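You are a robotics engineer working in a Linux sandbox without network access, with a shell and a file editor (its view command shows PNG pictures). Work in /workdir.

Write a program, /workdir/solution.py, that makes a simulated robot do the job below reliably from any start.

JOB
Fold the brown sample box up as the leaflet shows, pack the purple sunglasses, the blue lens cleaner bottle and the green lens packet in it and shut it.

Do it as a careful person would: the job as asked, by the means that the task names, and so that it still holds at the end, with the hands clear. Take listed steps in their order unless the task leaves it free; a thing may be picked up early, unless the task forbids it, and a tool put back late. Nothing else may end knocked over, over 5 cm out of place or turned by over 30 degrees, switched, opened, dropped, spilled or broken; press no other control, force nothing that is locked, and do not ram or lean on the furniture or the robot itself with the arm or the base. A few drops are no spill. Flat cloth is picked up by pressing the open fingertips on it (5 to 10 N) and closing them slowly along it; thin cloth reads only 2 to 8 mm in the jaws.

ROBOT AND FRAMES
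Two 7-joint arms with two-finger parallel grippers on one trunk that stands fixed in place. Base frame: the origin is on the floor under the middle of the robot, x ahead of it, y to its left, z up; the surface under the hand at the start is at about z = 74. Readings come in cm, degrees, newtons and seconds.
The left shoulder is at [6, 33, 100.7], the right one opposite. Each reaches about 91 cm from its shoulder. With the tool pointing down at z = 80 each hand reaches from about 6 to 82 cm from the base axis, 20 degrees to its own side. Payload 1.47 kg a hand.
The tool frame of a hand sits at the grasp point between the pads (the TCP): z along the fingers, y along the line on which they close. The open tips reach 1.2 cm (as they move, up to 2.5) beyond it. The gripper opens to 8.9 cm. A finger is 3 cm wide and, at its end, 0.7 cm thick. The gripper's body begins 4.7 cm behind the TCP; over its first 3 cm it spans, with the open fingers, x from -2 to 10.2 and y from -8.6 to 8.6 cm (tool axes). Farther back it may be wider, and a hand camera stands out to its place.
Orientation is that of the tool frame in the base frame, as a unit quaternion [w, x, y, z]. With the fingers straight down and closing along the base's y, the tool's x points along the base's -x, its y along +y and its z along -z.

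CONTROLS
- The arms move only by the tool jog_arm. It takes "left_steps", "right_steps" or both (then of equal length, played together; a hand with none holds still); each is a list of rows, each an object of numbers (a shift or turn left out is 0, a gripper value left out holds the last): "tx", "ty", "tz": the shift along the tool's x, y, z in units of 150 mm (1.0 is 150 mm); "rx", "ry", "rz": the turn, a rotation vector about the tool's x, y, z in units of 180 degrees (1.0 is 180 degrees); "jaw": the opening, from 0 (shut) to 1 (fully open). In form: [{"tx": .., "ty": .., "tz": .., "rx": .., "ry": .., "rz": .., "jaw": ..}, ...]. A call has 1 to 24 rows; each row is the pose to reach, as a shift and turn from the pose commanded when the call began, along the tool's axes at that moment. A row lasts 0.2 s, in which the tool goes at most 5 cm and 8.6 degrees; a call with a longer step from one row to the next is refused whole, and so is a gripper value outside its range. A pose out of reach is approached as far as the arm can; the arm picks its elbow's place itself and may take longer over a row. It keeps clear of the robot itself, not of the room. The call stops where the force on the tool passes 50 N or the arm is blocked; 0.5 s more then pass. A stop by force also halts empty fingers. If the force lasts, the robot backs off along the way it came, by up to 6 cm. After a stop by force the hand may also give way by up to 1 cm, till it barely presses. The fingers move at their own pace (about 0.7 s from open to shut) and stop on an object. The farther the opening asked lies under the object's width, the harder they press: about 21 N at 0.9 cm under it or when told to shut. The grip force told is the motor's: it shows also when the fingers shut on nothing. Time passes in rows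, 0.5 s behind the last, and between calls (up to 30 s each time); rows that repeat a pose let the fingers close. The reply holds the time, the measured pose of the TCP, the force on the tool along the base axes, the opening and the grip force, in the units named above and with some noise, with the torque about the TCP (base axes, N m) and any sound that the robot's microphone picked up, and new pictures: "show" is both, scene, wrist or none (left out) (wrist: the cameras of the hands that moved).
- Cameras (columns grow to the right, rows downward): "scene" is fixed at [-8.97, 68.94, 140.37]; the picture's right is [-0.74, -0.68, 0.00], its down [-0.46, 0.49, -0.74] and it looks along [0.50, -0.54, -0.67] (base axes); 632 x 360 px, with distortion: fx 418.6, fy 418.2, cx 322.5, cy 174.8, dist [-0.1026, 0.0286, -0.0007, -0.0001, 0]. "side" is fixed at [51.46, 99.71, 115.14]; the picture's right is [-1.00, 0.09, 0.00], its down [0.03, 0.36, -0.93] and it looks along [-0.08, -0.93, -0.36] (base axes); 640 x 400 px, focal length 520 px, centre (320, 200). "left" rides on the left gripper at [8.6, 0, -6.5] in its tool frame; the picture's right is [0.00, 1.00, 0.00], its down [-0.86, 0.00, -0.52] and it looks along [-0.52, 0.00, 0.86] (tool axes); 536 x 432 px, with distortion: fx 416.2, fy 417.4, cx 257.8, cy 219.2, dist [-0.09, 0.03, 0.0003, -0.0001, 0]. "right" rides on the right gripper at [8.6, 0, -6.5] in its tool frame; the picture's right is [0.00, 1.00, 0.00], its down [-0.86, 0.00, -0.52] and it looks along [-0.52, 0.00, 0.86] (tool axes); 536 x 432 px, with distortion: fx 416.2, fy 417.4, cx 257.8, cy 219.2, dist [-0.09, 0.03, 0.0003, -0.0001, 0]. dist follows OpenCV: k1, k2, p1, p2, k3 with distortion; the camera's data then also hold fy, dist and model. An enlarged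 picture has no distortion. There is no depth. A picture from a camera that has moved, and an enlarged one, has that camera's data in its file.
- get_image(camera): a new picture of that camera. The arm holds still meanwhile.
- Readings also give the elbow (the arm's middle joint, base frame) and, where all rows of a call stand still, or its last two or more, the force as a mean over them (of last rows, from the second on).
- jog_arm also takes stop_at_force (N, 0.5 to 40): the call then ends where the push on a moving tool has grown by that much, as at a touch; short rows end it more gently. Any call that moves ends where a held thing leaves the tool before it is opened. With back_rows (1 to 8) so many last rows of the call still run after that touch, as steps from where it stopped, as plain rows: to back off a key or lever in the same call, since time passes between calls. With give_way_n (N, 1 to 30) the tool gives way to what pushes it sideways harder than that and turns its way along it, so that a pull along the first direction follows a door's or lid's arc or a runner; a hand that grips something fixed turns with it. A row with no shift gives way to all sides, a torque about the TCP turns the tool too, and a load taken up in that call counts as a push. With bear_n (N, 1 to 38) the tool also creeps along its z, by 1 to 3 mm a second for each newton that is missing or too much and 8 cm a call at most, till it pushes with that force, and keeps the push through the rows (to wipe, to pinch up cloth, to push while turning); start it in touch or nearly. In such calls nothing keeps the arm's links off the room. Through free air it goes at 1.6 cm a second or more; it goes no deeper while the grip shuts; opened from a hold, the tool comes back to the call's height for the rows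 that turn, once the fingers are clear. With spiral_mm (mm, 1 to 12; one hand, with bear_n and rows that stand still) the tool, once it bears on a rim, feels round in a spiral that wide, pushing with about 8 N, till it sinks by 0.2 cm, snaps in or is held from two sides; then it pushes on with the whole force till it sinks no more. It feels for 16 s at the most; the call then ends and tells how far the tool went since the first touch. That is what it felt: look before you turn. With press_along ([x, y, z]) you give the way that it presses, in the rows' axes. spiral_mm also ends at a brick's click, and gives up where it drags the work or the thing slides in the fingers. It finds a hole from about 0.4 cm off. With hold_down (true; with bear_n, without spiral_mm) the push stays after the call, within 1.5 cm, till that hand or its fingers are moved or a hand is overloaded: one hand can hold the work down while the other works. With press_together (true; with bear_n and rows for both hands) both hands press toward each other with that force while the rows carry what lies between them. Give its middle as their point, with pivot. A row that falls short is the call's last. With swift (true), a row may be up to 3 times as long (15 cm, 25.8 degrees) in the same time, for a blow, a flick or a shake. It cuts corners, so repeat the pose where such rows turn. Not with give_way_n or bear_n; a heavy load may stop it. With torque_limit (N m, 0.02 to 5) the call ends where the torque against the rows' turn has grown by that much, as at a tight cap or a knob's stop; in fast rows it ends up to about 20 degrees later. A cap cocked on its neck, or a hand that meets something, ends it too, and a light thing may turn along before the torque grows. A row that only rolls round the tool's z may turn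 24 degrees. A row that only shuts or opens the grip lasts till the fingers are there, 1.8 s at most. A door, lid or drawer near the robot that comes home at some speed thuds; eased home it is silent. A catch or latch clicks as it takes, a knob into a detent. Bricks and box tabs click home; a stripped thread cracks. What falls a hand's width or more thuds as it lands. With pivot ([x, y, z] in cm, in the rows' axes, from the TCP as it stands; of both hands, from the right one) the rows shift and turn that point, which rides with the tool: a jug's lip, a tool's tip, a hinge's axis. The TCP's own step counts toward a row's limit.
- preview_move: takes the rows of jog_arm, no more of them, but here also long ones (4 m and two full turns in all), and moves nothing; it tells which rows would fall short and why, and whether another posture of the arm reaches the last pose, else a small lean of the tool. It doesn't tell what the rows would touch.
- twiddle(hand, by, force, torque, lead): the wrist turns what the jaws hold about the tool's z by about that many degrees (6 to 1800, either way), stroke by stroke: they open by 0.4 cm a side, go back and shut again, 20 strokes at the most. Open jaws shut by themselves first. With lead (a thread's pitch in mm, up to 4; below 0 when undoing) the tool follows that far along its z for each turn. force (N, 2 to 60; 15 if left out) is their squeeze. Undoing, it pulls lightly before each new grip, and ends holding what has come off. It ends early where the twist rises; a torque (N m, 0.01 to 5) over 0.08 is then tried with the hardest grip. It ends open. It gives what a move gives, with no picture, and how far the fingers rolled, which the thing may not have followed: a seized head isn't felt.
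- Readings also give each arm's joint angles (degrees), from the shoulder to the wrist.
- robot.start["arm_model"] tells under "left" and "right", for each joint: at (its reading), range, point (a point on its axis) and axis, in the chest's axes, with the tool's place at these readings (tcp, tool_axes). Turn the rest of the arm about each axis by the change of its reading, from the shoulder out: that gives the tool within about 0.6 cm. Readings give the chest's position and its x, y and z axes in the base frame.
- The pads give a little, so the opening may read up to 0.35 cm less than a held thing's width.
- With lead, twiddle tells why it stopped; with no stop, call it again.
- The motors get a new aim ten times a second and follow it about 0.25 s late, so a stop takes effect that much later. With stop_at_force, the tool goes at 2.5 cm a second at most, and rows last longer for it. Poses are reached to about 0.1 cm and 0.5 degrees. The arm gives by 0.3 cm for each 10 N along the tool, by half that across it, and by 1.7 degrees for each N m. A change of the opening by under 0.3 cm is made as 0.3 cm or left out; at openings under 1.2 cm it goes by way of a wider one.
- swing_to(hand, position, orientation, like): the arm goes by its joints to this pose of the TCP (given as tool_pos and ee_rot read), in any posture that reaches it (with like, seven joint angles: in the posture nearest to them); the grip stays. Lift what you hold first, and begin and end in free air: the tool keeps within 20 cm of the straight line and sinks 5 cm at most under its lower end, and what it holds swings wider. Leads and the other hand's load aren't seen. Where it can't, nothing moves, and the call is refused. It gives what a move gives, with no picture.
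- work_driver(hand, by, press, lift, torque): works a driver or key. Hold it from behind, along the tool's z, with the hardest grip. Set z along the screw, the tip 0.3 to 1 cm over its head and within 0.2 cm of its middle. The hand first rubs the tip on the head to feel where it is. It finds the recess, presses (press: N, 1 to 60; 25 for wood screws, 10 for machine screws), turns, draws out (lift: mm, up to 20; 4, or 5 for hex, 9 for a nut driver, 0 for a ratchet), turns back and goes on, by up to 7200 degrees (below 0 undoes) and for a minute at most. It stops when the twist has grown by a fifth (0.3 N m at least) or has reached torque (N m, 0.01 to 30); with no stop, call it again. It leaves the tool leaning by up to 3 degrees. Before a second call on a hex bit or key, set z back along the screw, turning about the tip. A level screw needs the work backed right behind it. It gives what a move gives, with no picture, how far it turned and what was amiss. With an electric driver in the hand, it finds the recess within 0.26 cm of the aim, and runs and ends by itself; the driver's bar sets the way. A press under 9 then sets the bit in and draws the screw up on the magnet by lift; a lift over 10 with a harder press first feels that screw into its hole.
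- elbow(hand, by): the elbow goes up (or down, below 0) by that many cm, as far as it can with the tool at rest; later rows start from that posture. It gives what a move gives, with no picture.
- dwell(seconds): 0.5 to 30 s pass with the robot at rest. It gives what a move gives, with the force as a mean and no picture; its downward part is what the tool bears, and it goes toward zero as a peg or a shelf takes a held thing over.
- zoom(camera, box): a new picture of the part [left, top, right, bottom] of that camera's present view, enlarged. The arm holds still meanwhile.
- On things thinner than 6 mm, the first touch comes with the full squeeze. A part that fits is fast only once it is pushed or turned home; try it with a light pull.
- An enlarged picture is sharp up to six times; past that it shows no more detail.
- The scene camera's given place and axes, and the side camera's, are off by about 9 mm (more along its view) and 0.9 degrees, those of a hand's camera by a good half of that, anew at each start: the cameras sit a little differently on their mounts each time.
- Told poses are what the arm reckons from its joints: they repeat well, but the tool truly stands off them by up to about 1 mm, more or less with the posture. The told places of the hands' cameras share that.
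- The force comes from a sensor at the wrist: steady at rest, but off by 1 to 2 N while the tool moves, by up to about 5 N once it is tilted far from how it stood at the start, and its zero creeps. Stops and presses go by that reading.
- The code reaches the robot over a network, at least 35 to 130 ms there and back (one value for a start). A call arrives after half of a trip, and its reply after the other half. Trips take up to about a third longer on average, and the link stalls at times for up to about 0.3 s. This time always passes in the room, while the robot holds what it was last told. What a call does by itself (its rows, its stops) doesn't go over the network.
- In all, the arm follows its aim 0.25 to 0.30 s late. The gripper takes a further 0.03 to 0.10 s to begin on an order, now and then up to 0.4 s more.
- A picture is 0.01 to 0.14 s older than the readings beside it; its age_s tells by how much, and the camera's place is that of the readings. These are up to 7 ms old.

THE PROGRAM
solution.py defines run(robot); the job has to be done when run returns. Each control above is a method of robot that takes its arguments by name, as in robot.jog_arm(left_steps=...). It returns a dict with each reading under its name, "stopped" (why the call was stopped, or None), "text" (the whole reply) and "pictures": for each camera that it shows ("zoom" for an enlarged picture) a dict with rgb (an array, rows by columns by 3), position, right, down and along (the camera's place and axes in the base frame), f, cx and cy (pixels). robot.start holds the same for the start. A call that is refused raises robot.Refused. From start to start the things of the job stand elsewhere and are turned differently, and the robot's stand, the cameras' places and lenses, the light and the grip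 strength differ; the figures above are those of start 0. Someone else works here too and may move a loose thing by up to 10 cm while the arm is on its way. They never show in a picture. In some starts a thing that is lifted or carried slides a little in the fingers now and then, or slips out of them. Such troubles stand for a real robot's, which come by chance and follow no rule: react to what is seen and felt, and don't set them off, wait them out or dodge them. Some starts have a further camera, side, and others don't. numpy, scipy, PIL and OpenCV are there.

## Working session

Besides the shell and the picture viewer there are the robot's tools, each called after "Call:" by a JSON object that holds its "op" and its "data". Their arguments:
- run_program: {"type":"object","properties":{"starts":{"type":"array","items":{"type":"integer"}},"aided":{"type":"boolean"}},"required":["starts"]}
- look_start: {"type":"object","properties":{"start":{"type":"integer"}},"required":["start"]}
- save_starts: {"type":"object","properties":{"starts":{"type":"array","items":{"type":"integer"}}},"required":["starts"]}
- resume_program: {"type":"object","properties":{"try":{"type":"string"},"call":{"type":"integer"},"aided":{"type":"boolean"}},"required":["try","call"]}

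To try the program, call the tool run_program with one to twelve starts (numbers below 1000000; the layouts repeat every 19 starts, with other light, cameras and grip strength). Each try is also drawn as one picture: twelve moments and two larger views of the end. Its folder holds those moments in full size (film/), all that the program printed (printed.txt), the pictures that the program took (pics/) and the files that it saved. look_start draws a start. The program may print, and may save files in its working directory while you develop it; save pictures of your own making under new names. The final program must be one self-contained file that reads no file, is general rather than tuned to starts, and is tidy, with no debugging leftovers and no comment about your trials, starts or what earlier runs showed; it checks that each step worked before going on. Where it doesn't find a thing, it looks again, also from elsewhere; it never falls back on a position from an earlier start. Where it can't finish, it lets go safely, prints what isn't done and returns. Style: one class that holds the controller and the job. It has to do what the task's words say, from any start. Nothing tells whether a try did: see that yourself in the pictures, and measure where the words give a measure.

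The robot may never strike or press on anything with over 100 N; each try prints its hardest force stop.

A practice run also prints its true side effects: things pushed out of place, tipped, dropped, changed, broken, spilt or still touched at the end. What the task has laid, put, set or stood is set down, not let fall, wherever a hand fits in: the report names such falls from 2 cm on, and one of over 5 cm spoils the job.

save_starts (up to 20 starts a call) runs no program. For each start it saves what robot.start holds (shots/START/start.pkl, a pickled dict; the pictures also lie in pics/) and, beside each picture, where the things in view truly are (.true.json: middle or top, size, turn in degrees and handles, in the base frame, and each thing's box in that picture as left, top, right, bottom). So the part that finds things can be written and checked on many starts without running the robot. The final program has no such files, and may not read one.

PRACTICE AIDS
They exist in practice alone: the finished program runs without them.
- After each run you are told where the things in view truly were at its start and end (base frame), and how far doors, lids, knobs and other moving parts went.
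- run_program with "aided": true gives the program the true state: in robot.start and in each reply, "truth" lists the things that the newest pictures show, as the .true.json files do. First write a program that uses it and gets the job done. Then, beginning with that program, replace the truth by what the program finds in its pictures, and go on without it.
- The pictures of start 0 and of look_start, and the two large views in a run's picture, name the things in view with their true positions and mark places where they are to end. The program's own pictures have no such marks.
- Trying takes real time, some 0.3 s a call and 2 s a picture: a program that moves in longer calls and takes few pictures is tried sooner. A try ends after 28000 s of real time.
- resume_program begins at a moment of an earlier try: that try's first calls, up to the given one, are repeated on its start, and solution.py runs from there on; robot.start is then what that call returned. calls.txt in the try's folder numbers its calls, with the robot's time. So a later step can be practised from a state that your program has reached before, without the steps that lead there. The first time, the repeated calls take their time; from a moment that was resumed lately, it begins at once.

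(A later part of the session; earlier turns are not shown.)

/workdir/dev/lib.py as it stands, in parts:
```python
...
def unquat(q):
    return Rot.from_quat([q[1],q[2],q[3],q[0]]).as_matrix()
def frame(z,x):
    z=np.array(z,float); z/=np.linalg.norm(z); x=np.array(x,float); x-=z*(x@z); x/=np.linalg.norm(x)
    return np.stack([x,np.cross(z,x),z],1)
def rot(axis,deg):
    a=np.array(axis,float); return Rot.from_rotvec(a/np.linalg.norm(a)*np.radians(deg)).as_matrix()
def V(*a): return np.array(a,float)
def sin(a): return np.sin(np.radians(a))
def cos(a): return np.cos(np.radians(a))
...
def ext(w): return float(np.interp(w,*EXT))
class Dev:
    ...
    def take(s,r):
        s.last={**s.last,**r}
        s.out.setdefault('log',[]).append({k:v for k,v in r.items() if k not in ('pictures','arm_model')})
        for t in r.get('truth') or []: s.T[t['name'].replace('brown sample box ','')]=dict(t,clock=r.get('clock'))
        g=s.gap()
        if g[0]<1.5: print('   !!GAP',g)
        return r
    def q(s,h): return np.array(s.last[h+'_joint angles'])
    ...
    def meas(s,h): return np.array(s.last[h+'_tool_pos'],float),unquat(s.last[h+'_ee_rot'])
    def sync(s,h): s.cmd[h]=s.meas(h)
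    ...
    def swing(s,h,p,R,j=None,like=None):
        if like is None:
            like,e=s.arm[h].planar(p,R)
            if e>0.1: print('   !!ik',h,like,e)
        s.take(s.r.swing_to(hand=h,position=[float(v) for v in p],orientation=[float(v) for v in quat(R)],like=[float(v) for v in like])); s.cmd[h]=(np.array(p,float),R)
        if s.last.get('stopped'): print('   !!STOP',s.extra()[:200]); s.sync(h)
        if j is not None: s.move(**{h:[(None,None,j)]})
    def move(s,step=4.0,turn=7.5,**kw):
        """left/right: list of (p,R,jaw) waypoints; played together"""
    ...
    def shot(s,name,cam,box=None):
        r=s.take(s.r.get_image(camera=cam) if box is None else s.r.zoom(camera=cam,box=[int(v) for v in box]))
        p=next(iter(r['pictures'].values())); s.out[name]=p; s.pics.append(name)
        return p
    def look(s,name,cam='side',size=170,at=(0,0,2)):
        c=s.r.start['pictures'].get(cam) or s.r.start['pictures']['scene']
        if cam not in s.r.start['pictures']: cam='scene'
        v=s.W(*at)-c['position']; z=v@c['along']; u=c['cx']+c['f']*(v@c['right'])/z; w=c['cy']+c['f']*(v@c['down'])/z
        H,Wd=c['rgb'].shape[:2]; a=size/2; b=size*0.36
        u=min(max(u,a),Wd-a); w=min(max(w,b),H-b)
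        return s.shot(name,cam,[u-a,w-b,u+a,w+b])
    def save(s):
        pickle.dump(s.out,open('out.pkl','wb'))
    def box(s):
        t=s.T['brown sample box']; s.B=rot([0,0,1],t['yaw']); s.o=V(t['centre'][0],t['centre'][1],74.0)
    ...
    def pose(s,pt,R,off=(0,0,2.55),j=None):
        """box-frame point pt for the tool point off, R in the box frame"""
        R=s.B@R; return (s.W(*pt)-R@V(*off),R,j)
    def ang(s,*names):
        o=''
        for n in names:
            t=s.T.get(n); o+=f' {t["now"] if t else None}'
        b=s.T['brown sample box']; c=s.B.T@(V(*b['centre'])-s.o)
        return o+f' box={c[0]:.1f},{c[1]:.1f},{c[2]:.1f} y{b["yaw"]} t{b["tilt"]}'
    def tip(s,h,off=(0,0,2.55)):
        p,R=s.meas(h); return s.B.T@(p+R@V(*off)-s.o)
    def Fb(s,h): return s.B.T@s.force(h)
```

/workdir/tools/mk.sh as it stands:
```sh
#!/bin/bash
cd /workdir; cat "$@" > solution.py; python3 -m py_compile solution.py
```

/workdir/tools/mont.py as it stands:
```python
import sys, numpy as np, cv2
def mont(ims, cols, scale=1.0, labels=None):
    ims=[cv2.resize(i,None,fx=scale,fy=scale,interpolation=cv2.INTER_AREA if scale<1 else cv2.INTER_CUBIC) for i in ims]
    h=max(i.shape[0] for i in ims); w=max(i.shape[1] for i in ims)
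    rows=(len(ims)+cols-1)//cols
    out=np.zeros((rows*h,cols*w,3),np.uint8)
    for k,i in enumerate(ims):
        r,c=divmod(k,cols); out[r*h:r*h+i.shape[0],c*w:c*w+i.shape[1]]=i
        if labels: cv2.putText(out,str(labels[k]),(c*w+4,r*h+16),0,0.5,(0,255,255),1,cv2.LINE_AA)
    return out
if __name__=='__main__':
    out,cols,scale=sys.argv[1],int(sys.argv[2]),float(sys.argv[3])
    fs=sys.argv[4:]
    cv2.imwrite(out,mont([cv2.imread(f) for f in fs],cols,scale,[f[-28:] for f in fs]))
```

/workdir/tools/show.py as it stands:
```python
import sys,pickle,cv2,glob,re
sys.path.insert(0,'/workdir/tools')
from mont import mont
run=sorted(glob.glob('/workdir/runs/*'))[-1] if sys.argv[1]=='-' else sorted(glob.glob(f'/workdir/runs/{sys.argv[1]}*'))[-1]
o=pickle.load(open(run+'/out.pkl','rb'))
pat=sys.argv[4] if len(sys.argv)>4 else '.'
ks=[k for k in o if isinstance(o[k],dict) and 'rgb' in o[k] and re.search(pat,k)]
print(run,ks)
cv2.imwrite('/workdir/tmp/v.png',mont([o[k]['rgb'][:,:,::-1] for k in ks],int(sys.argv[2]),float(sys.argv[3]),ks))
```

Call:
{"op": "run_program", "data": {"starts": [7], "aided": true}}

```text
start 7: the program ran to its end; ended at 120 s after 37 calls; force stops 0; side effects: sample box is still touched; sample box left side is still touched; picture: runs/014_start7/film.png
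truly, at the start (base frame, cm): brown sample box middle [41.4, 15.5, 74.1], turned -92.0 degrees; purple sunglasses middle [33.6, -15.5, 76.3], turned 104.0 degrees; brown sample box inside top [41.6, 15.5, 74.3], turned -92.0 degrees; blue lens cleaner bottle middle [42.9, -17.9, 75.6], turned 108.0 degrees; green lens packet middle [40.9, -9.7, 75.4], turned 99.0 degrees; goods tray middle [38.4, -14.4, 74.5], turned 104.0 degrees; brown sample box left side middle [41.7, 26.9, 74.1], turned to 0.0 degrees (shut 90.0, open 0.0); brown sample box back wall middle [51.1, 15.3, 74.1], turned to -0.0 degrees (shut 90.0, open 0.0); brown sample box front wall middle [31.7, 15.8, 74.1], turned to -0.0 degrees (shut 90.0, open 0.0); brown sample box left back ear middle [51.3, 26.6, 74.1], turned to 0.0 degrees (shut 90.0, open 0.0); brown sample box left front ear middle [31.8, 27.2, 74.1], turned to -0.0 degrees (shut 90.0, open 0.0); brown sample box wall top middle [29.1, 15.9, 74.1], turned to -0.0 degrees (shut 90.0, open 0.0); brown sample box right side middle [41.1, 4.1, 74.1], turned to 0.0 degrees (shut 90.0, open 0.0); brown sample box inner wall middle [26.6, 16.0, 74.1], turned to 0.0 degrees (shut 90.0, open 0.0); brown sample box right back ear middle [50.7, 3.9, 74.1], turned to 0.0 degrees (shut 90.0, open 0.0); brown sample box right front ear middle [31.1, 4.4, 74.1], turned to -0.0 degrees (shut 90.0, open 0.0)
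truly, at the end (base frame, cm): brown sample box middle [41.8, 15.6, 74.2], turned -92.0 degrees; purple sunglasses middle [33.6, -15.5, 76.3], turned 104.0 degrees; brown sample box inside top [42.0, 15.6, 74.3], turned -92.0 degrees; blue lens cleaner bottle middle [42.9, -17.9, 75.6], turned 108.0 degrees; green lens packet middle [40.9, -9.7, 75.4], turned 99.0 degrees; brown sample box right side middle [41.5, 6.0, 76.4], turned to 79.5 degrees (shut 90.0, open 0.0); brown sample box left side middle [42.2, 27.0, 74.1], turned to 0.0 degrees (shut 90.0, open 0.0); brown sample box right front ear middle [31.6, 5.8, 76.3], turned to -10.2 degrees (shut 90.0, open 0.0); brown sample box right back ear middle [51.1, 5.3, 76.3], turned to -10.2 degrees (shut 90.0, open 0.0); brown sample box left back ear middle [51.8, 26.6, 74.2], turned to 0.1 degrees (shut 90.0, open 0.0); brown sample box left front ear middle [32.3, 27.3, 74.2], turned to 0.1 degrees (shut 90.0, open 0.0); brown sample box front wall middle [32.2, 15.9, 74.2], turned to 0.2 degrees (shut 90.0, open 0.0); brown sample box back wall middle [51.5, 15.3, 74.2], turned to 0.0 degrees (shut 90.0, open 0.0); brown sample box wall top middle [29.6, 15.9, 74.2], turned to -0.0 degrees (shut 90.0, open 0.0); brown sample box inner wall middle [27.0, 16.0, 74.2], turned to -0.0 degrees (shut 90.0, open 0.0); goods tray middle [38.4, -14.4, 74.5], turned 104.0 degrees
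truly, parts that move: brown sample box left side turns from 90 (shut) to 0 (open) degrees: 0 at the start, 0 to 5.1 on the way, 0 at the end; brown sample box back wall turns from 90 (shut) to 0 (open) degrees: -0 at the start, -0 to 0.2 on the way, 0 at the end; brown sample box front wall turns from 90 (shut) to 0 (open) degrees: -0 at the start, -0 to 1 on the way, 0.2 at the end; brown sample box left back ear turns from 90 (shut) to 0 (open) degrees: 0 at the start, 0 to 0.1 on the way, 0.1 at the end; brown sample box left front ear turns from 90 (shut) to 0 (open) degrees: -0 at the start, -0 to 0.1 on the way, 0.1 at the end; brown sample box wall top turns from 90 (shut) to 0 (open) degrees: -0 at the start, -0 to -0 on the way, -0 at the end; brown sample box right side turns from 90 (shut) to 0 (open) degrees: 0 at the start, 0 to 145.8 on the way, 79.5 at the end; brown sample box inner wall turns from 90 (shut) to 0 (open) degrees: 0 at the start, 0 to 0 on the way, -0 at the end
hold [-3.63 -4.93 20.7 ]  box=0.0,0.0,0.2 y-92.0 t0
table [14.25 -0.06  0.02]
push [10.2  3.3] [-4. -5. 20.]  -0.0 box=0.0,0.0,0.2 y-92.0 t0
30 [10.3  0.6] [-3. -4. 20.]  3.8 box=-0.1,-0.0,0.8 y-92.0 t4
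50 [17.7  1.9] [-5. -4. 20.]  13.8 box=-0.2,0.1,1.0 y-91.0 t5
70 [ 0.  -0.2] [-5. -4. 20.]  16.9 box=-0.1,0.1,0.2 y-91.0 t0
90 [0.  0.2] [-4. -4. 20.]  16.9 box=-0.1,0.1,0.2 y-91.0 t0
down [-0.1  0.4] [-4. -4. 20.]  16.9 box=-0.1,0.1,0.2 y-91.0 t0
  bend 90 [0.  0.2] [-4. -4. 20.]  16.9 box=-0.1,0.1,0.2 y-91.0 t0
  free [0.2 0. ] [-4. -4. 20.]  16.9 box=-0.1,0.1,0.2 y-91.0 t0
20s [-0.3  0.2] [-3. -3. 19.]  16.9 box=-0.0,0.2,0.2 y-92.0 t0
  bend 105 [3.5 0.8] [-3. -3. 19.]  101.3 box=-0.0,0.2,0.2 y-92.0 t0
  free [-0.3  0.4] [-3. -3. 19.]  51.6 box=-0.0,0.2,0.2 y-92.0 t0
  bend 120 [3.6 0.9] [-3. -3. 19.]  116.8 box=-0.0,0.2,0.2 y-92.0 t1
  free [-0.2  0.3] [-3. -3. 19.]  59.0 box=-0.0,0.2,0.2 y-92.0 t0
  bend 135 [3.9 0.5] [-3. -3. 19.]  130.8 box=-0.0,0.2,0.2 y-92.0 t0
  free [-0.5  0.2] [-3. -3. 19.]  67.0 box=-0.0,0.2,0.2 y-92.0 t0
   !!GAP (1.3, 'bb', 'kn')
  bend 150 [9.4 7. ] [-3. -2. 19.]  138.5 box=-0.0,0.2,0.1 y-92.0 t0
  free [-0.1  0.5] [-3. -3. 19.]  72.8 box=-0.0,0.2,0.2 y-92.0 t0
   !!GAP (1.1, 'bb', 'kn')
  bend 165 [10.1 14.6] [-6. -2. 19.]  145.8 box=-0.2,0.4,0.1 y-91.0 t0
  free [-0.2  0.2] [-5. -2. 19.]  79.6 box=-0.2,0.4,0.2 y-92.0 t0
30s [-0.6 -0.1] [-3. -2. 19.]  79.5 box=-0.1,0.4,0.2 y-92.0 t0
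[  7.5   6.1   4.9 150.4  23.5  22.8  78.7] [ 42.6  24.3   3.8 121.3   2.1  31.5  46.2]
```

```bash
cd /workdir; python3 - <<'E'
import pickle
o=pickle.load(open('runs/014_start7/out.pkl','rb'))
for i,l in enumerate(o['log']):
    T={t['name'][17:]:t for t in l.get('truth') or []}
    if i>7: print(i,l.get('clock'),[T[n]['now'] for n in ('right side','right front ear','right back ear') if n in T],l.get('right_contact_force'))
print(T['right side'])
E
python3 tools/show.py 014 2 1
```

```text
8 17.1 [-0.0, 0.0, 0.0] [-0.1, 0.5, 0.1]
9 18.7 [-0.0, 0.0, 0.0] [-2.1, -9.6, 3.4]
10 20.5 [3.8, 0.0, 0.0] [-0.8, -9.8, 0.7]
11 22.0 [13.8, 0.0, 0.0] [-1.0, -17.2, 2.0]
12 23.0 [16.9, -0.0, 0.0] [0.0, 0.5, -0.1]
13 24.0 [16.9, -0.0, 0.0] [0.2, 0.5, 0.3]
14 25.6 [16.9, -0.0, 0.0] [0.3, 0.6, 0.5]
15 None [16.9, -0.0, 0.0] None
16 27.4 [16.9, -0.0, 0.0] [0.1, 0.5, 0.3]
17 30.4 [16.9, -0.0, 0.0] [0.0, 0.3, 0.1]
18 51.0 [16.9, -0.0, 0.0] [0.0, 0.8, 0.3]
19 53.2 [92.9, -0.0, 0.0] [-0.7, -2.9, 2.3]
20 55.0 [101.3, -0.0, 0.0] [0.2, -3.0, 0.9]
21 58.0 [51.6, -0.0, 0.0] [0.3, 0.8, 0.5]
22 60.2 [93.7, -0.0, 0.0] [0.9, -2.5, 0.5]
23 62.0 [116.8, -0.0, 0.0] [-0.6, -3.1, 1.0]
24 65.0 [59.0, -0.0, 0.0] [0.1, 0.7, 0.4]
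25 67.2 [95.1, -0.0, 0.0] [0.9, -2.0, 0.3]
26 69.0 [130.8, -0.7, 0.0] [-0.4, -3.4, 0.6]
27 72.3 [67.0, -0.7, 0.0] [0.4, 1.0, 0.3]
28 73.9 [86.0, -0.7, 0.0] [0.1, -1.3, -0.4]
29 75.7 [138.5, -3.1, -2.8] [-2.7, -8.8, 7.1]
30 78.7 [72.8, -0.9, -0.9] [0.3, 0.6, 0.6]
31 80.4 [86.4, -0.9, -0.9] [-0.5, -0.7, 0.4]
32 82.9 [145.8, -24.2, -24.1] [-3.5, -9.5, 14.7]
33 85.9 [79.6, -10.2, -10.2] [0.1, 0.7, 0.3]
34 87.5 [85.3, -10.2, -10.2] [-0.2, -0.3, 0.1]
35 89.1 [79.6, -10.2, -10.2] [0.3, 0.9, 0.1]
36 None [79.6, -10.2, -10.2] None
37 119.7 [79.5, -10.2, -10.2] [0.2, 1.1, 0.0]
{'name': 'brown sample box right side', 'centre': [41.5, 6.0, 76.4], 'moves': 'turns', 'axis': [-1.0, 0.03, 0.0], 'pivot': [41.5, 6.4, 74.2], 'now': 79.5, 'shut_open': [90.0, 0.0]}
/workdir/runs/014_start7 ['a', 'b']
```

View /workdir/tmp/v.png

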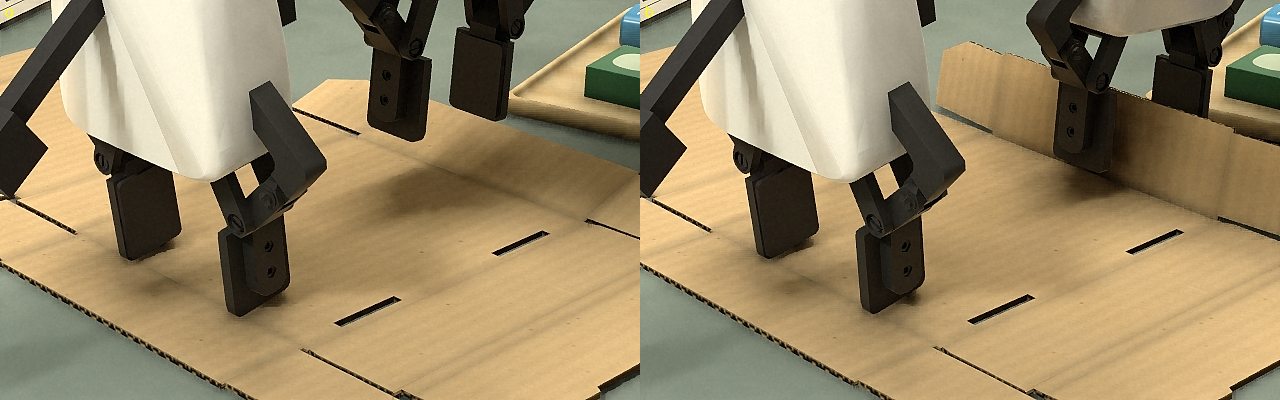

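```bash
cd /workdir
cat > dev/prim.py <<'E'
Z=V(0,0,1)
def down(c,u=None,lean=0):
    """tool pointing down, camera toward c, body leaning toward u (box frame)"""
    R=frame([0,0,-1],c)
    return R if not lean else rot(np.cross(Z,u),lean)@R
class Job(Dev):
    def pad(d,u,c,s,v,z,w,tilt):
        u=V(*u); R=down(c,u,tilt); sg=np.sign(R[:,1]@u)
        return d.pose(u*s+V(*v,0)+Z*z,R,(0,sg*w/2,ext(w)),w/8.88)
    def padtip(d,h,u,w):
        p,R=d.meas(h); sg=np.sign((d.B.T@R[:,1])@V(*u)); return d.tip(h,(0,sg*w/2,ext(w)))
    def hold(d,h,xy,R,w=0,n=22,off=(0,0),swing=False):
        P=lambda z:d.pose((*xy,z),R,(*off,ext(w)),w/8.88)
        if swing: d.swing(h,*P(12))
        else: d.move(**{h:[P(9)]})
        d.move(**{h:[P(0.8)]})
        d.move(**{h:[P(0.4)]*6},bear_n=n,hold_down=True); print('hold',d.Fb(h).round(0),d.ang()); d.box()
    def up(d,h,dz=9):
        p,R=d.meas(h); d.cmd[h]=(p,d.cmd[h][1]); d.move(**{h:[(p+Z*0.6,None),(p+Z*dz,None)]})
    def table(d,h,u,c,s,v,w,tilt):
        G=lambda z:d.pad(u,c,s,v,z,w,tilt)
        d.move(**{h:[G(3),G(0.5)]}); d.f0=d.Fb(h)
        d.move(**{h:G(-1)},step=0.2,stop_at_force=2); return d.padtip(h,u,w)[2]
    def side(d,h,sx,wait=0):
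        u=V(sx,0,0); c=V(0,1,0); name=('right' if sx>0 else 'left')+' side'; w=5.3
        def pr(tag): print(tag,(d.Fb(h)-d.f0)[::2].round(1),d.ang(name))
        G=lambda s,z,w=w,t=5:d.pad(u,c,s,(0,0),z,w,t)
        z=d.table(h,u,c,14.3,(0,0),w,5)
        d.move(**{h:G(12.9,z)},step=0.3); pr(f'push z={z:.2f}')
        def arc(a):
            pen=np.interp(a,[0,15,45,90],[0.75,0.7,0.3,0.2])
            return G(9.12+4.53*cos(a)+0.15*sin(a)-pen,z+4.25*sin(a))
        for aa in ((4,8,12,16,22,30),(40,50),(60,70,80,90)):
            d.move(**{h:[arc(a) for a in aa]}); pr(aa[-1])
        def T(a,r=3.5): return G(9.12+r*cos(a)+0.15*sin(a),0.15+r*sin(a)-0.15*cos(a),3,10)
        d.move(**{h:[G(9.2,3.6),T(90)]},step=0.4)
        d.move(**{h:[T(b) for b in np.linspace(90,135,6)]}); pr('bend')
        if wait: d.take(d.r.dwell(seconds=wait)); pr('wait')
        d.move(**{h:[T(b) for b in np.linspace(135,70,6)]+[G(12,3.5,3,10),G(12.5,9,3,10)]},step=2); pr('free')
    def ear(d,h,sx,sy,top,lean=15):
        nm=('right' if sx>0 else 'left'); names=(nm+' side',nm+(' back' if sy>0 else ' front')+' ear')
        R=down(V(0,1,0),V(sx,0,0),lean); a=80; e=V(sx*cos(a),0,sin(a)); n=V(-sx*sin(a),0,cos(a)); y=V(0,sy,0)
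        def P(b,up=0,out=0):
            m=y*sin(b)-n*cos(b); mx,my=abs(m@R[:,0]),abs(m@R[:,1])
            p=V(sx*9.12,sy*7.1,0.15)+(y*cos(b)+n*sin(b))*3.8+m*(0.15+max(1.5*mx+0.6*my,0.75*mx+1.28*my)+out)
            p=p+e*(1.8-p[2])/e[2]
            return d.pose(p+Z*up,R,(0,0,2.5),0)
        def pr(tag): print(tag,(d.Fb(h)-d.f0).round(1),d.ang(*names))
        d.move(**{h:[P(0,7,1.5),P(0,0,1.5)]}); d.f0=d.Fb(h)
        d.move(**{h:[P(b) for b in range(0,46,9)]}); pr(45)
        d.move(**{h:[P(b) for b in range(54,91,9)]}); pr(90)
        d.move(**{h:[P(b) for b in np.linspace(99,top,8)]}); pr(top)
        d.move(**{h:[P(b) for b in np.linspace(top,60,8)]+[P(60,7)]}); pr('free')
E
cat > dev/e7.py <<'E'
def run(robot):
    d=Job(robot); d.box(); c=V(0,1,0); X=V(1,0,0)
    d.swing('right',*d.pad(X,c,18,(0,0),12,5.3,5))
    d.hold('left',(-4,0),down(c,-X,20),swing=True)
    d.side('right',1)
    d.up('left'); d.move(left=d.pad(-X,c,14.3,(0,0),9,5.3,5))
    d.hold('right',(4,0),down(c,X,20))
    d.side('left',-1,wait=20)
    d.ear('left',-1,-1,150); d.ear('left',-1,1,170)
    d.look('a',size=200)
    print(d.q('left'),d.q('right'))
    d.save()
E
tools/mk.sh dev/lib.py dev/prim.py dev/e7.py
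```

```text
(no output)
```

Call:
{"op": "run_program", "data": {"starts": [7], "aided": true}}

```text
start 7: the program ran to its end; ended at 90 s after 41 calls; force stops 0; side effects: sample box is still touched; picture: runs/015_start7/film.png
truly, at the start (base frame, cm): brown sample box middle [41.4, 15.5, 74.1], turned -92.0 degrees; purple sunglasses middle [33.6, -15.5, 76.3], turned 104.0 degrees; brown sample box inside top [41.6, 15.5, 74.3], turned -92.0 degrees; blue lens cleaner bottle middle [42.9, -17.9, 75.6], turned 108.0 degrees; green lens packet middle [40.9, -9.7, 75.4], turned 99.0 degrees; goods tray middle [38.4, -14.4, 74.5], turned 104.0 degrees; brown sample box left side middle [41.7, 26.9, 74.1], turned to 0.0 degrees (shut 90.0, open 0.0); brown sample box back wall middle [51.1, 15.3, 74.1], turned to -0.0 degrees (shut 90.0, open 0.0); brown sample box front wall middle [31.7, 15.8, 74.1], turned to -0.0 degrees (shut 90.0, open 0.0); brown sample box left back ear middle [51.3, 26.6, 74.1], turned to 0.0 degrees (shut 90.0, open 0.0); brown sample box left front ear middle [31.8, 27.2, 74.1], turned to -0.0 degrees (shut 90.0, open 0.0); brown sample box wall top middle [29.1, 15.9, 74.1], turned to -0.0 degrees (shut 90.0, open 0.0); brown sample box right side middle [41.1, 4.1, 74.1], turned to 0.0 degrees (shut 90.0, open 0.0); brown sample box inner wall middle [26.6, 16.0, 74.1], turned to 0.0 degrees (shut 90.0, open 0.0); brown sample box right back ear middle [50.7, 3.9, 74.1], turned to 0.0 degrees (shut 90.0, open 0.0); brown sample box right front ear middle [31.1, 4.4, 74.1], turned to -0.0 degrees (shut 90.0, open 0.0)
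truly, at the end (base frame, cm): brown sample box middle [41.8, 16.0, 74.1], turned -92.0 degrees; purple sunglasses middle [33.6, -15.5, 76.3], turned 104.0 degrees; brown sample box inside top [42.0, 16.0, 74.3], turned -92.0 degrees; blue lens cleaner bottle middle [42.9, -17.9, 75.6], turned 108.0 degrees; green lens packet middle [40.9, -9.7, 75.4], turned 99.0 degrees; brown sample box right side middle [41.5, 4.6, 74.2], turned to 0.0 degrees (shut 90.0, open 0.0); brown sample box back wall middle [51.5, 15.8, 74.1], turned to 0.0 degrees (shut 90.0, open 0.0); brown sample box front wall middle [32.2, 16.3, 74.2], turned to 0.0 degrees (shut 90.0, open 0.0); brown sample box left back ear middle [51.8, 27.1, 74.5], turned to 0.0 degrees (shut 90.0, open 0.0); brown sample box right back ear middle [51.1, 4.4, 74.2], turned to 0.0 degrees (shut 90.0, open 0.0); brown sample box right front ear middle [31.6, 5.0, 74.2], turned to 0.0 degrees (shut 90.0, open 0.0); brown sample box wall top middle [29.6, 16.4, 74.2], turned to -0.0 degrees (shut 90.0, open 0.0); brown sample box left lid wing middle [61.3, 25.9, 74.2], turned to 0.0 degrees (shut 90.0, open 0.0); brown sample box left side middle [42.2, 27.4, 74.5], turned to 8.7 degrees (shut 90.0, open 0.0); brown sample box lid middle [60.7, 15.5, 74.2], turned to -0.0 degrees (shut 90.0, open 0.0); brown sample box inner wall middle [27.0, 16.5, 74.2], turned to -0.0 degrees (shut 90.0, open 0.0)
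truly, parts that move: brown sample box left side turns from 90 (shut) to 0 (open) degrees: 0 at the start, 0 to 26 on the way, 8.7 at the end; brown sample box back wall turns from 90 (shut) to 0 (open) degrees: -0 at the start, -0 to -0 on the way, 0 at the end; brown sample box front wall turns from 90 (shut) to 0 (open) degrees: -0 at the start, -0 to -0 on the way, 0 at the end; brown sample box left back ear turns from 90 (shut) to 0 (open) degrees: 0 at the start, 0 to 0 on the way, 0 at the end; brown sample box left front ear turns from 90 (shut) to 0 (open) degrees: -0 at the start, -0 to -0 on the way, 0 at the end; brown sample box wall top turns from 90 (shut) to 0 (open) degrees: -0 at the start, -0 to -0 on the way, -0 at the end; brown sample box right side turns from 90 (shut) to 0 (open) degrees: 0 at the start, 0 to 0 on the way, 0 at the end; brown sample box inner wall turns from 90 (shut) to 0 (open) degrees: 0 at the start, 0 to 0 on the way, -0 at the end
hold [-5. -7. 22.]  box=-0.0,0.1,0.1 y-92.0 t0
push z=0.02 [9.  4.2]  0.0 box=0.1,0.0,0.1 y-92.0 t0
30 [ 0.3 -0.3]  0.0 box=0.1,0.0,0.1 y-92.0 t0
50 [ 0.1 -0.2]  0.0 box=0.1,0.0,0.1 y-92.0 t0
90 [ 0.4 -0.4]  0.0 box=0.1,0.0,0.1 y-92.0 t0
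bend [-0.2 -0.3]  0.0 box=0.1,0.0,0.1 y-92.0 t0
free [ 0.3 -0.5]  0.0 box=0.1,0.1,0.1 y-92.0 t0
hold [ 7. -4. 20.]  box=-0.4,0.2,0.1 y-92.0 t0
push z=-0.04 [-9.4 -3.5]  -0.0 box=-0.0,0.1,0.1 y-92.0 t0
30 [-7.3 -8. ]  26.0 box=-0.0,0.1,0.1 y-92.0 t0
50 [ 1.1 -6.9]  8.7 box=-0.0,0.1,0.1 y-92.0 t0
90 [ 1.5 -6.8]  8.7 box=-0.0,0.1,0.1 y-92.0 t0
bend [ 1.3 -6.9]  8.7 box=-0.0,0.1,0.1 y-92.0 t0
wait [ 1.2 -6.9]  8.7 box=-0.1,0.1,0.1 y-92.0 t0
free [ 1.1 -7.1]  8.7 box=-0.1,0.1,0.1 y-92.0 t0
45 [-0.1 -0.2 -0.2]  8.7 0.0 box=-0.1,0.1,0.1 y-92.0 t0
90 [-0.1 -0.1  0.1]  8.7 0.0 box=-0.1,0.1,0.1 y-92.0 t0
150 [0.1 0.1 0.1]  8.7 0.0 box=-0.1,0.1,0.1 y-92.0 t0
free [ 0.   0.  -0.4]  8.7 0.0 box=-0.1,0.1,0.1 y-92.0 t0
45 [ 0.   0.  -0.5]  8.7 0.0 box=-0.1,0.1,0.1 y-92.0 t0
90 [ 0.  -0.2 -0.2]  8.7 0.0 box=-0.1,0.1,0.1 y-92.0 t0
170 [-0.1 -0.3 -0.2]  8.7 0.0 box=-0.1,0.1,0.1 y-92.0 t0
free [ 0.  -0.2 -0.2]  8.7 0.0 box=-0.1,0.1,0.1 y-92.0 t0
[ 10.1   9.8  -3.7 126.4  22.9  45.  -12.1] [ 38.4  29.8  11.8 119.4  24.7  16.6  26.9]
```

```bash
cd /workdir; python3 - <<'E'
import sys; sys.path.insert(0,'/workdir/dev')
from lib import *
o=pickle.load(open('/workdir/runs/015_start7/out.pkl','rb'))
B=rot([0,0,1],-92)
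for i,l in enumerate(o['log'][:26]):
    if 'left_width' not in l: continue
    T={t['name'][17:]:t for t in l.get('truth') or []}
    h='right' if i<14 else 'left'; u=V(1 if i<14 else -1,0,0)
    R=unquat(l[h+'_ee_rot']); p=V(*l[h+'_tool_pos']); w=l[h+'_width']; sg=np.sign((B.T@R[:,1])@u)
    c=V(*T['']['centre']) if '' in T else None
    tip=B.T@(p+R@V(0,sg*w/2,ext(w))-V(41.4,15.5,74))
    print(i,l['clock'],h,tip,'tilt',round(float(np.degrees(np.arcsin(-(B.T@R[:,2])@u))),1),w,l[h+'_grasp_force'],B.T@l[h+'_contact_force'],B.T@l[h+'_wrist_torque'],c)
E
```

```text
0 0.0 right [39.99  5.71 25.56] tilt 0.0 8.89 0.0 [0. 0. 0.] [0. 0. 0.] [ 38.4 -14.4  74.5]
1 4.3 right [19.9   0.02 12.89] tilt 5.0 8.89 0.0 [-0.4   0.09  0.3 ] [-0.03 -0.06  0.  ] [ 38.4 -14.4  74.5]
2 5.2 right [18.01  0.02 12.01] tilt 5.0 5.28 0.1 [-0.5   0.08  0.4 ] [-0.02 -0.08  0.01] [ 38.4 -14.4  74.5]
3 8.8 right [18.01  0.02 12.01] tilt 5.0 5.28 0.1 [-0.4   0.09  0.1 ] [-0.02 -0.06  0.  ] [ 38.4 -14.4  74.5]
4 10.2 right [18.01  0.02 12.01] tilt 5.0 5.28 0.2 [-0.41  0.19  0.1 ] [-0.04 -0.05  0.  ] [ 38.4 -14.4  74.5]
5 11.4 right [18.01  0.01 12.01] tilt 5.0 5.28 0.2 [-0.3  -0.11  0.1 ] [ 0.   -0.05 -0.01] [40.9 -9.7 75.4]
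6 13.2 right [18.02 -0.01 12.03] tilt 5.0 5.28 0.1 [-0.41  0.19  0.3 ] [-0.04 -0.06  0.  ] [40.9 -9.7 75.4]
7 14.6 right [14.27  0.11  0.55] tilt 5.0 5.28 0.0 [-0.6  -0.02  0.5 ] [ 0.   -0.1  -0.01] [ 38.4 -14.4  74.5]
8 16.1 right [14.25  0.05  0.02] tilt 5.0 5.28 0.1 [-0.51  0.18  0.3 ] [-0.04 -0.09  0.  ] [ 38.4 -14.4  74.5]
9 17.7 right [13.65  0.06  0.02] tilt 4.2 5.49 5.4 [ 8.39 -2.41  4.7 ] [-0.03 -0.44 -0.01] [ 38.4 -14.4  74.5]
10 19.6 right [12.66  0.12  2.12] tilt 5.2 5.28 0.1 [-0.32  0.69  0.2 ] [-0.11 -0.05  0.01] [40.9 -9.7 75.4]
11 20.5 right [11.86  0.11  3.29] tilt 5.2 5.28 0.1 [-0.49 -0.22  0.3 ] [ 0.02 -0.08 -0.01] [40.9 -9.7 75.4]
12 22.1 right [9.09 0.1  4.28] tilt 5.2 5.28 0.0 [-0.21  0.19  0.1 ] [-0.04 -0.04  0.  ] [40.9 -9.7 75.4]
13 23.9 right [9.28 0.12 3.68] tilt 9.9 2.99 0.1 [-0.82  0.47  0.3 ] [-0.06 -0.14  0.  ] [40.9 -9.7 75.4]
14 25.7 left [-3.78  0.19  0.25] tilt 20.2 0.0 23.1 [-3.61 -5.43 20.8 ] [-0.18  0.   -0.02] [40.9 -9.7 75.4]
15 28.3 left [-3.78  0.2   0.25] tilt 20.2 0.0 22.6 [-3.79 -6.14 23.2 ] [-0.2   0.01 -0.02] [40.9 -9.7 75.4]
16 29.7 left [-3.62 -0.    8.42] tilt 20.0 0.0 23.1 [ 0.1 -0.1 -0.1] [0.01 0.   0.01] [ 38.4 -14.4  74.5]
17 31.0 left [-14.2   -0.12   8.14] tilt 4.9 5.33 0.1 [0.3  0.11 0.  ] [-0.03  0.03  0.  ] [ 38.4 -14.4  74.5]
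18 32.0 left [-14.18  -0.04   8.19] tilt 4.9 5.33 0.1 [-0.01  0.4   0.  ] [-0.06 -0.    0.01] [40.9 -9.7 75.4]
19 33.1 left [-14.18  -0.05   8.19] tilt 4.9 5.33 0.0 [0.09 0.3  0.  ] [-0.03  0.01  0.01] [40.9 -9.7 75.4]
20 35.0 left [-14.16  -0.07   8.21] tilt 4.9 5.33 0.1 [0.19 0.41 0.1 ] [-0.05  0.02  0.  ] [40.9 -9.7 75.4]
21 36.1 left [-14.67   0.1   -0.07] tilt 4.6 5.36 1.8 [-1.25 -1.54  6.9 ] [-0.08  0.26  0.05] [40.9 -9.7 75.4]
22 37.1 left [-14.62   0.08  -0.04] tilt 4.4 5.33 0.0 [ 0.71 -0.18  2.2 ] [-0.05  0.06 -0.01] [40.9 -9.7 75.4]
23 38.8 left [-13.97   0.22   0.02] tilt 4.7 5.51 6.0 [-10.68  -0.67   3.4 ] [-0.08  0.3   0.  ] [40.9 -9.7 75.4]
24 40.5 left [-13.48   0.21   1.95] tilt 5.0 5.43 4.4 [-8.54  0.9  -1.1 ] [-0.01  0.14 -0.02] [40.9 -9.7 75.4]
25 41.5 left [-12.25   0.22   3.2 ] tilt 5.5 5.33 0.0 [-0.1 -0.   0. ] [ 0.   -0.02  0.01] [40.9 -9.7 75.4]
```

```bash
cd /workdir; python3 - <<'E'
s=open('dev/prim.py').read()
s=s.replace("""        d.move(**{h:[P(0.4)]*6},bear_n=n,hold_down=True); print('hold',d.Fb(h).round(0),d.ang()); d.box()""",
"""        d.move(**{h:[P(0.4)]*6},bear_n=n,hold_down=True,press_along=[float(v) for v in -P(0)[1][2]]); print('hold',d.Fb(h).round(0),d.ang()); d.box()""")
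s=s.replace("""d.move(**{h:[(p+Z*0.6,None),(p+Z*dz,None)]})""","""d.move(**{h:[(p+Z*0.6,None),(p+Z*dz,None)]}); d.sync(h)""")
open('dev/prim.py','w').write(s)
E
cat > dev/e8.py <<'E'
def run(robot):
    d=Job(robot); d.box(); c=V(0,1,0); X=V(1,0,0); h='right'
    d.swing('right',*d.pad(X,c,18,(0,0),12,5.3,5))
    d.hold('left',(-3,0),down(c,-X,20),swing=True,n=25)
    d.shot('s','side')
    def study(tag,G,tipz,dzs=(0,)):
        d.move(right=[G(14.6,3),G(14.6,0.5)]); d.sync(h); f0=d.Fb(h)
        d.move(right=G(14.6,-1),step=0.2,stop_at_force=2); z=tipz()
        d.move(right=G(14.6,z+0.6)); d.sync(h)
        for dz in dzs:
          o=f'{tag} z={z:.2f} dz={dz}:'
          for pen in (0.45,0.75,1.1):
            d.box()
            d.move(right=[G(14.2,z+0.3),G(14.2,z+dz),G(13.65-pen,z+dz)],step=0.5); f=d.Fb(h)-f0
            d.move(right=[G(13.62-pen,z+0.4),G(13.58-pen,z+0.9)]); a=d.T['right side']['now']; g=d.Fb(h)-f0
            d.take(robot.dwell(seconds=3)); b=d.T['right side']['now']
            d.move(right=[G(13.65-pen,z+0.2),G(14.2,z+0.2)])
            o+=f' | {f[0]:.0f},{f[2]:.0f} -> {a},{b} ({g[0]:.0f},{g[2]:.1f})'
          print(o,d.ang('right side'))
        d.move(right=G(14.6,3))
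    for w,t in ((8.88,2.5),(7.08,3.2),(5.3,4.5),(3.6,7),(2.2,11)):
        study(f'pad w={w} t={t}',lambda s,z:d.pad(X,c,s,(0,0),z,w,t),lambda:d.padtip(h,X,w)[2],(0,-0.2))
    for t in (-6,0):
        R=down(c,X,t); sg=-np.sign(R[:,1]@X); off=(0,sg*0.6,2.48)
        study(f'back t={t}',lambda s,z:d.pose((s,0,z),R,off,0),lambda:d.tip(h,off)[2])
    for t in (-4,):
        R=down(X,X,t); off=(-1.5,0,2.48)
        study(f'edge t={t}',lambda s,z:d.pose((s,0,z),R,off,0),lambda:d.tip(h,off)[2])
    d.save()
E
tools/mk.sh dev/lib.py dev/prim.py dev/e8.py
```

```text
(no output)
```

Call:
{"op": "run_program", "data": {"starts": [7], "aided": true}}

```text
start 7: the program ran to its end; ended at 333 s after 195 calls; force stops 0; side effects: sample box is still touched; picture: runs/016_start7/film.png
truly, at the start (base frame, cm): brown sample box middle [41.4, 15.5, 74.1], turned -92.0 degrees; purple sunglasses middle [33.6, -15.5, 76.3], turned 104.0 degrees; brown sample box inside top [41.6, 15.5, 74.3], turned -92.0 degrees; blue lens cleaner bottle middle [42.9, -17.9, 75.6], turned 108.0 degrees; green lens packet middle [40.9, -9.7, 75.4], turned 99.0 degrees; goods tray middle [38.4, -14.4, 74.5], turned 104.0 degrees; brown sample box left side middle [41.7, 26.9, 74.1], turned to 0.0 degrees (shut 90.0, open 0.0); brown sample box back wall middle [51.1, 15.3, 74.1], turned to -0.0 degrees (shut 90.0, open 0.0); brown sample box front wall middle [31.7, 15.8, 74.1], turned to -0.0 degrees (shut 90.0, open 0.0); brown sample box left back ear middle [51.3, 26.6, 74.1], turned to 0.0 degrees (shut 90.0, open 0.0); brown sample box left front ear middle [31.8, 27.2, 74.1], turned to -0.0 degrees (shut 90.0, open 0.0); brown sample box wall top middle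 [29.1, 15.9, 74.1], turned to -0.0 degrees (shut 90.0, open 0.0); brown sample box right side middle [41.1, 4.1, 74.1], turned to 0.0 degrees (shut 90.0, open 0.0); brown sample box inner wall middle [26.6, 16.0, 74.1], turned to 0.0 degrees (shut 90.0, open 0.0); brown sample box right back ear middle [50.7, 3.9, 74.1], turned to 0.0 degrees (shut 90.0, open 0.0); brown sample box right front ear middle [31.1, 4.4, 74.1], turned to -0.0 degrees (shut 90.0, open 0.0)
truly, at the end (base frame, cm): brown sample box middle [42.0, 15.9, 74.1], turned -92.0 degrees; brown sample box inside top [42.2, 15.9, 74.3], turned -92.0 degrees; blue lens cleaner bottle middle [42.9, -17.9, 75.6], turned 108.0 degrees; green lens packet middle [40.9, -9.7, 75.4], turned 99.0 degrees; brown sample box right side middle [41.6, 4.5, 74.2], turned to 1.3 degrees (shut 90.0, open 0.0); brown sample box left side middle [42.4, 27.3, 74.2], turned to 0.0 degrees (shut 90.0, open 0.0); brown sample box back wall middle [51.7, 15.5, 74.1], turned to 0.0 degrees (shut 90.0, open 0.0); brown sample box front wall middle [32.3, 16.2, 74.2], turned to 0.0 degrees (shut 90.0, open 0.0); brown sample box right back ear middle [51.2, 4.2, 74.2], turned to 0.0 degrees (shut 90.0, open 0.0); brown sample box right front ear middle [31.7, 4.8, 74.2], turned to 0.0 degrees (shut 90.0, open 0.0); brown sample box left back ear middle [52.0, 26.9, 74.2], turned to 0.0 degrees (shut 90.0, open 0.0); brown sample box left front ear middle [32.5, 27.6, 74.2], turned to 0.0 degrees (shut 90.0, open 0.0); brown sample box wall top middle [29.7, 16.3, 74.2], turned to -0.0 degrees (shut 90.0, open 0.0); brown sample box inner wall middle [27.2, 16.4, 74.2], turned to -0.0 degrees (shut 90.0, open 0.0); goods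 tray middle [38.4, -14.4, 74.5], turned 104.0 degrees; brown sample box lid middle [60.8, 15.2, 74.2], turned to -0.0 degrees (shut 90.0, open 0.0)
truly, parts that move: brown sample box left side turns from 90 (shut) to 0 (open) degrees: 0 at the start, 0 to 0 on the way, 0 at the end; brown sample box back wall turns from 90 (shut) to 0 (open) degrees: -0 at the start, -0 to -0 on the way, 0 at the end; brown sample box front wall turns from 90 (shut) to 0 (open) degrees: -0 at the start, -0 to -0 on the way, 0 at the end; brown sample box left back ear turns from 90 (shut) to 0 (open) degrees: 0 at the start, 0 to 0 on the way, 0 at the end; brown sample box left front ear turns from 90 (shut) to 0 (open) degrees: -0 at the start, -0 to -0 on the way, 0 at the end; brown sample box wall top turns from 90 (shut) to 0 (open) degrees: -0 at the start, -0 to -0 on the way, -0 at the end; brown sample box right side turns from 90 (shut) to 0 (open) degrees: 0 at the start, 0 to 9.7 on the way, 1.3 at the end; brown sample box inner wall turns from 90 (shut) to 0 (open) degrees: 0 at the start, 0 to 0 on the way, -0 at the end
hold [-3. -9. 25.]  box=0.0,0.0,0.1 y-92.0 t0
   !!GAP (1.2, 'kn', 'kn')
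   !!GAP (1.2, 'kn', 'kn')
   !!GAP (1.2, 'kn', 'kn')
   !!GAP (1.2, 'kn', 'kn')
   !!GAP (1.4, 'kn', 'kn')
   !!GAP (1.1, 'kn', 'kn')
   !!GAP (1.0, 'kn', 'kn')
pad w=8.88 t=2.5 z=0.04 dz=0: | 6,2 -> 8.3,8.3 (4,-1.8) | 10,4 -> 8.6,8.8 (8,-1.6) | 13,3 -> 8.4,8.4 (11,-1.3)  1.0 box=-0.2,0.1,0.1 y-92.0 t0
   !!GAP (1.4, 'kn', 'kn')
   !!GAP (1.1, 'kn', 'kn')
   !!GAP (1.1, 'kn', 'kn')
   !!GAP (1.4, 'kn', 'kn')
   !!GAP (1.1, 'kn', 'kn')
   !!GAP (1.1, 'kn', 'kn')
   !!GAP (1.1, 'kn', 'kn')
   !!GAP (1.1, 'kn', 'kn')
pad w=8.88 t=2.5 z=0.04 dz=-0.2: | 6,4 -> 9.6,9.6 (5,-1.7) | 12,7 -> 9.1,9.1 (8,-1.7) | 17,9 -> 8.3,8.7 (12,-0.9)  1.0 box=-0.0,0.1,0.1 y-92.0 t0
pad w=7.08 t=3.2 z=-0.00 dz=0: | 6,1 -> 8.6,8.6 (5,-1.5) | 9,2 -> 9.1,9.0 (9,-1.4) | 14,3 -> 8.7,8.7 (13,-0.3)  1.2 box=0.0,0.0,0.1 y-92.0 t0
   !!STOP stopped in row 2 (right hand): the held thing left the tool; the commanded pose is now the measured one
pad w=7.08 t=3.2 z=-0.00 dz=-0.2: | 6,4 -> 9.7,9.5 (4,-1.7) | 9,5 -> 9.3,9.3 (8,-2.4) | 15,7 -> 6.4,6.4 (2,-1.4)  0.9 box=0.0,0.0,0.1 y-92.0 t0
pad w=5.3 t=4.5 z=0.03 dz=0: | 5,2 -> 8.6,8.6 (5,-2.4) | 9,4 -> 7.3,7.3 (8,-1.4) | 13,3 -> 8.1,8.1 (12,-1.2)  1.2 box=0.0,0.0,0.1 y-92.0 t0
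pad w=5.3 t=4.5 z=0.03 dz=-0.2: | 5,5 -> 8.0,0.1 (4,-2.3) | 9,5 -> 7.5,7.5 (8,-1.6) | 13,7 -> 8.3,8.4 (12,-1.5)  1.1 box=0.0,0.0,0.1 y-92.0 t0
pad w=3.6 t=7 z=0.04 dz=0: | 5,3 -> 8.6,8.7 (4,-1.7) | 9,4 -> 7.6,7.8 (8,-1.0) | 13,6 -> 7.7,7.7 (12,-0.3)  1.3 box=0.0,0.0,0.1 y-92.0 t0
pad w=3.6 t=7 z=0.04 dz=-0.2: | 6,6 -> 8.4,8.4 (4,-1.1) | 10,8 -> 9.0,8.9 (8,-0.5) | 15,10 -> 7.8,7.8 (12,-0.6)  1.3 box=0.0,0.0,0.1 y-92.0 t0
pad w=2.2 t=11 z=0.08 dz=0: | 5,1 -> 7.6,7.6 (4,-1.4) | 3,5 -> -0.0,-0.0 (0,0.2) | 3,4 -> -0.0,-0.0 (0,0.5)  -0.0 box=0.0,0.0,0.1 y-92.0 t0
pad w=2.2 t=11 z=0.08 dz=-0.2: | 6,6 -> 0.3,0.3 (1,0.6) | 10,8 -> 7.4,7.5 (7,-1.2) | 15,10 -> 7.5,8.0 (13,-0.3)  1.1 box=0.0,0.0,0.1 y-92.0 t0
back t=-6 z=-0.06 dz=0: | 7,2 -> 7.9,7.9 (6,-1.9) | 11,6 -> 8.3,8.4 (10,-1.2) | 17,9 -> 5.7,6.0 (14,-0.2)  1.3 box=-0.0,0.1,0.1 y-92.0 t0
back t=0 z=-0.03 dz=0: | 7,2 -> 8.9,8.9 (5,-2.7) | 11,4 -> 7.9,8.0 (9,-1.9) | 16,7 -> 7.3,7.3 (13,-1.1)  1.1 box=-0.1,-0.0,0.1 y-92.0 t0
edge t=-4 z=-0.02 dz=0: | 8,5 -> 8.1,8.1 (5,-1.6) | 12,7 -> 7.1,7.1 (9,-1.0) | 19,10 -> 5.1,5.4 (16,0.1)  1.3 box=0.0,0.0,0.1 y-92.0 t0
```

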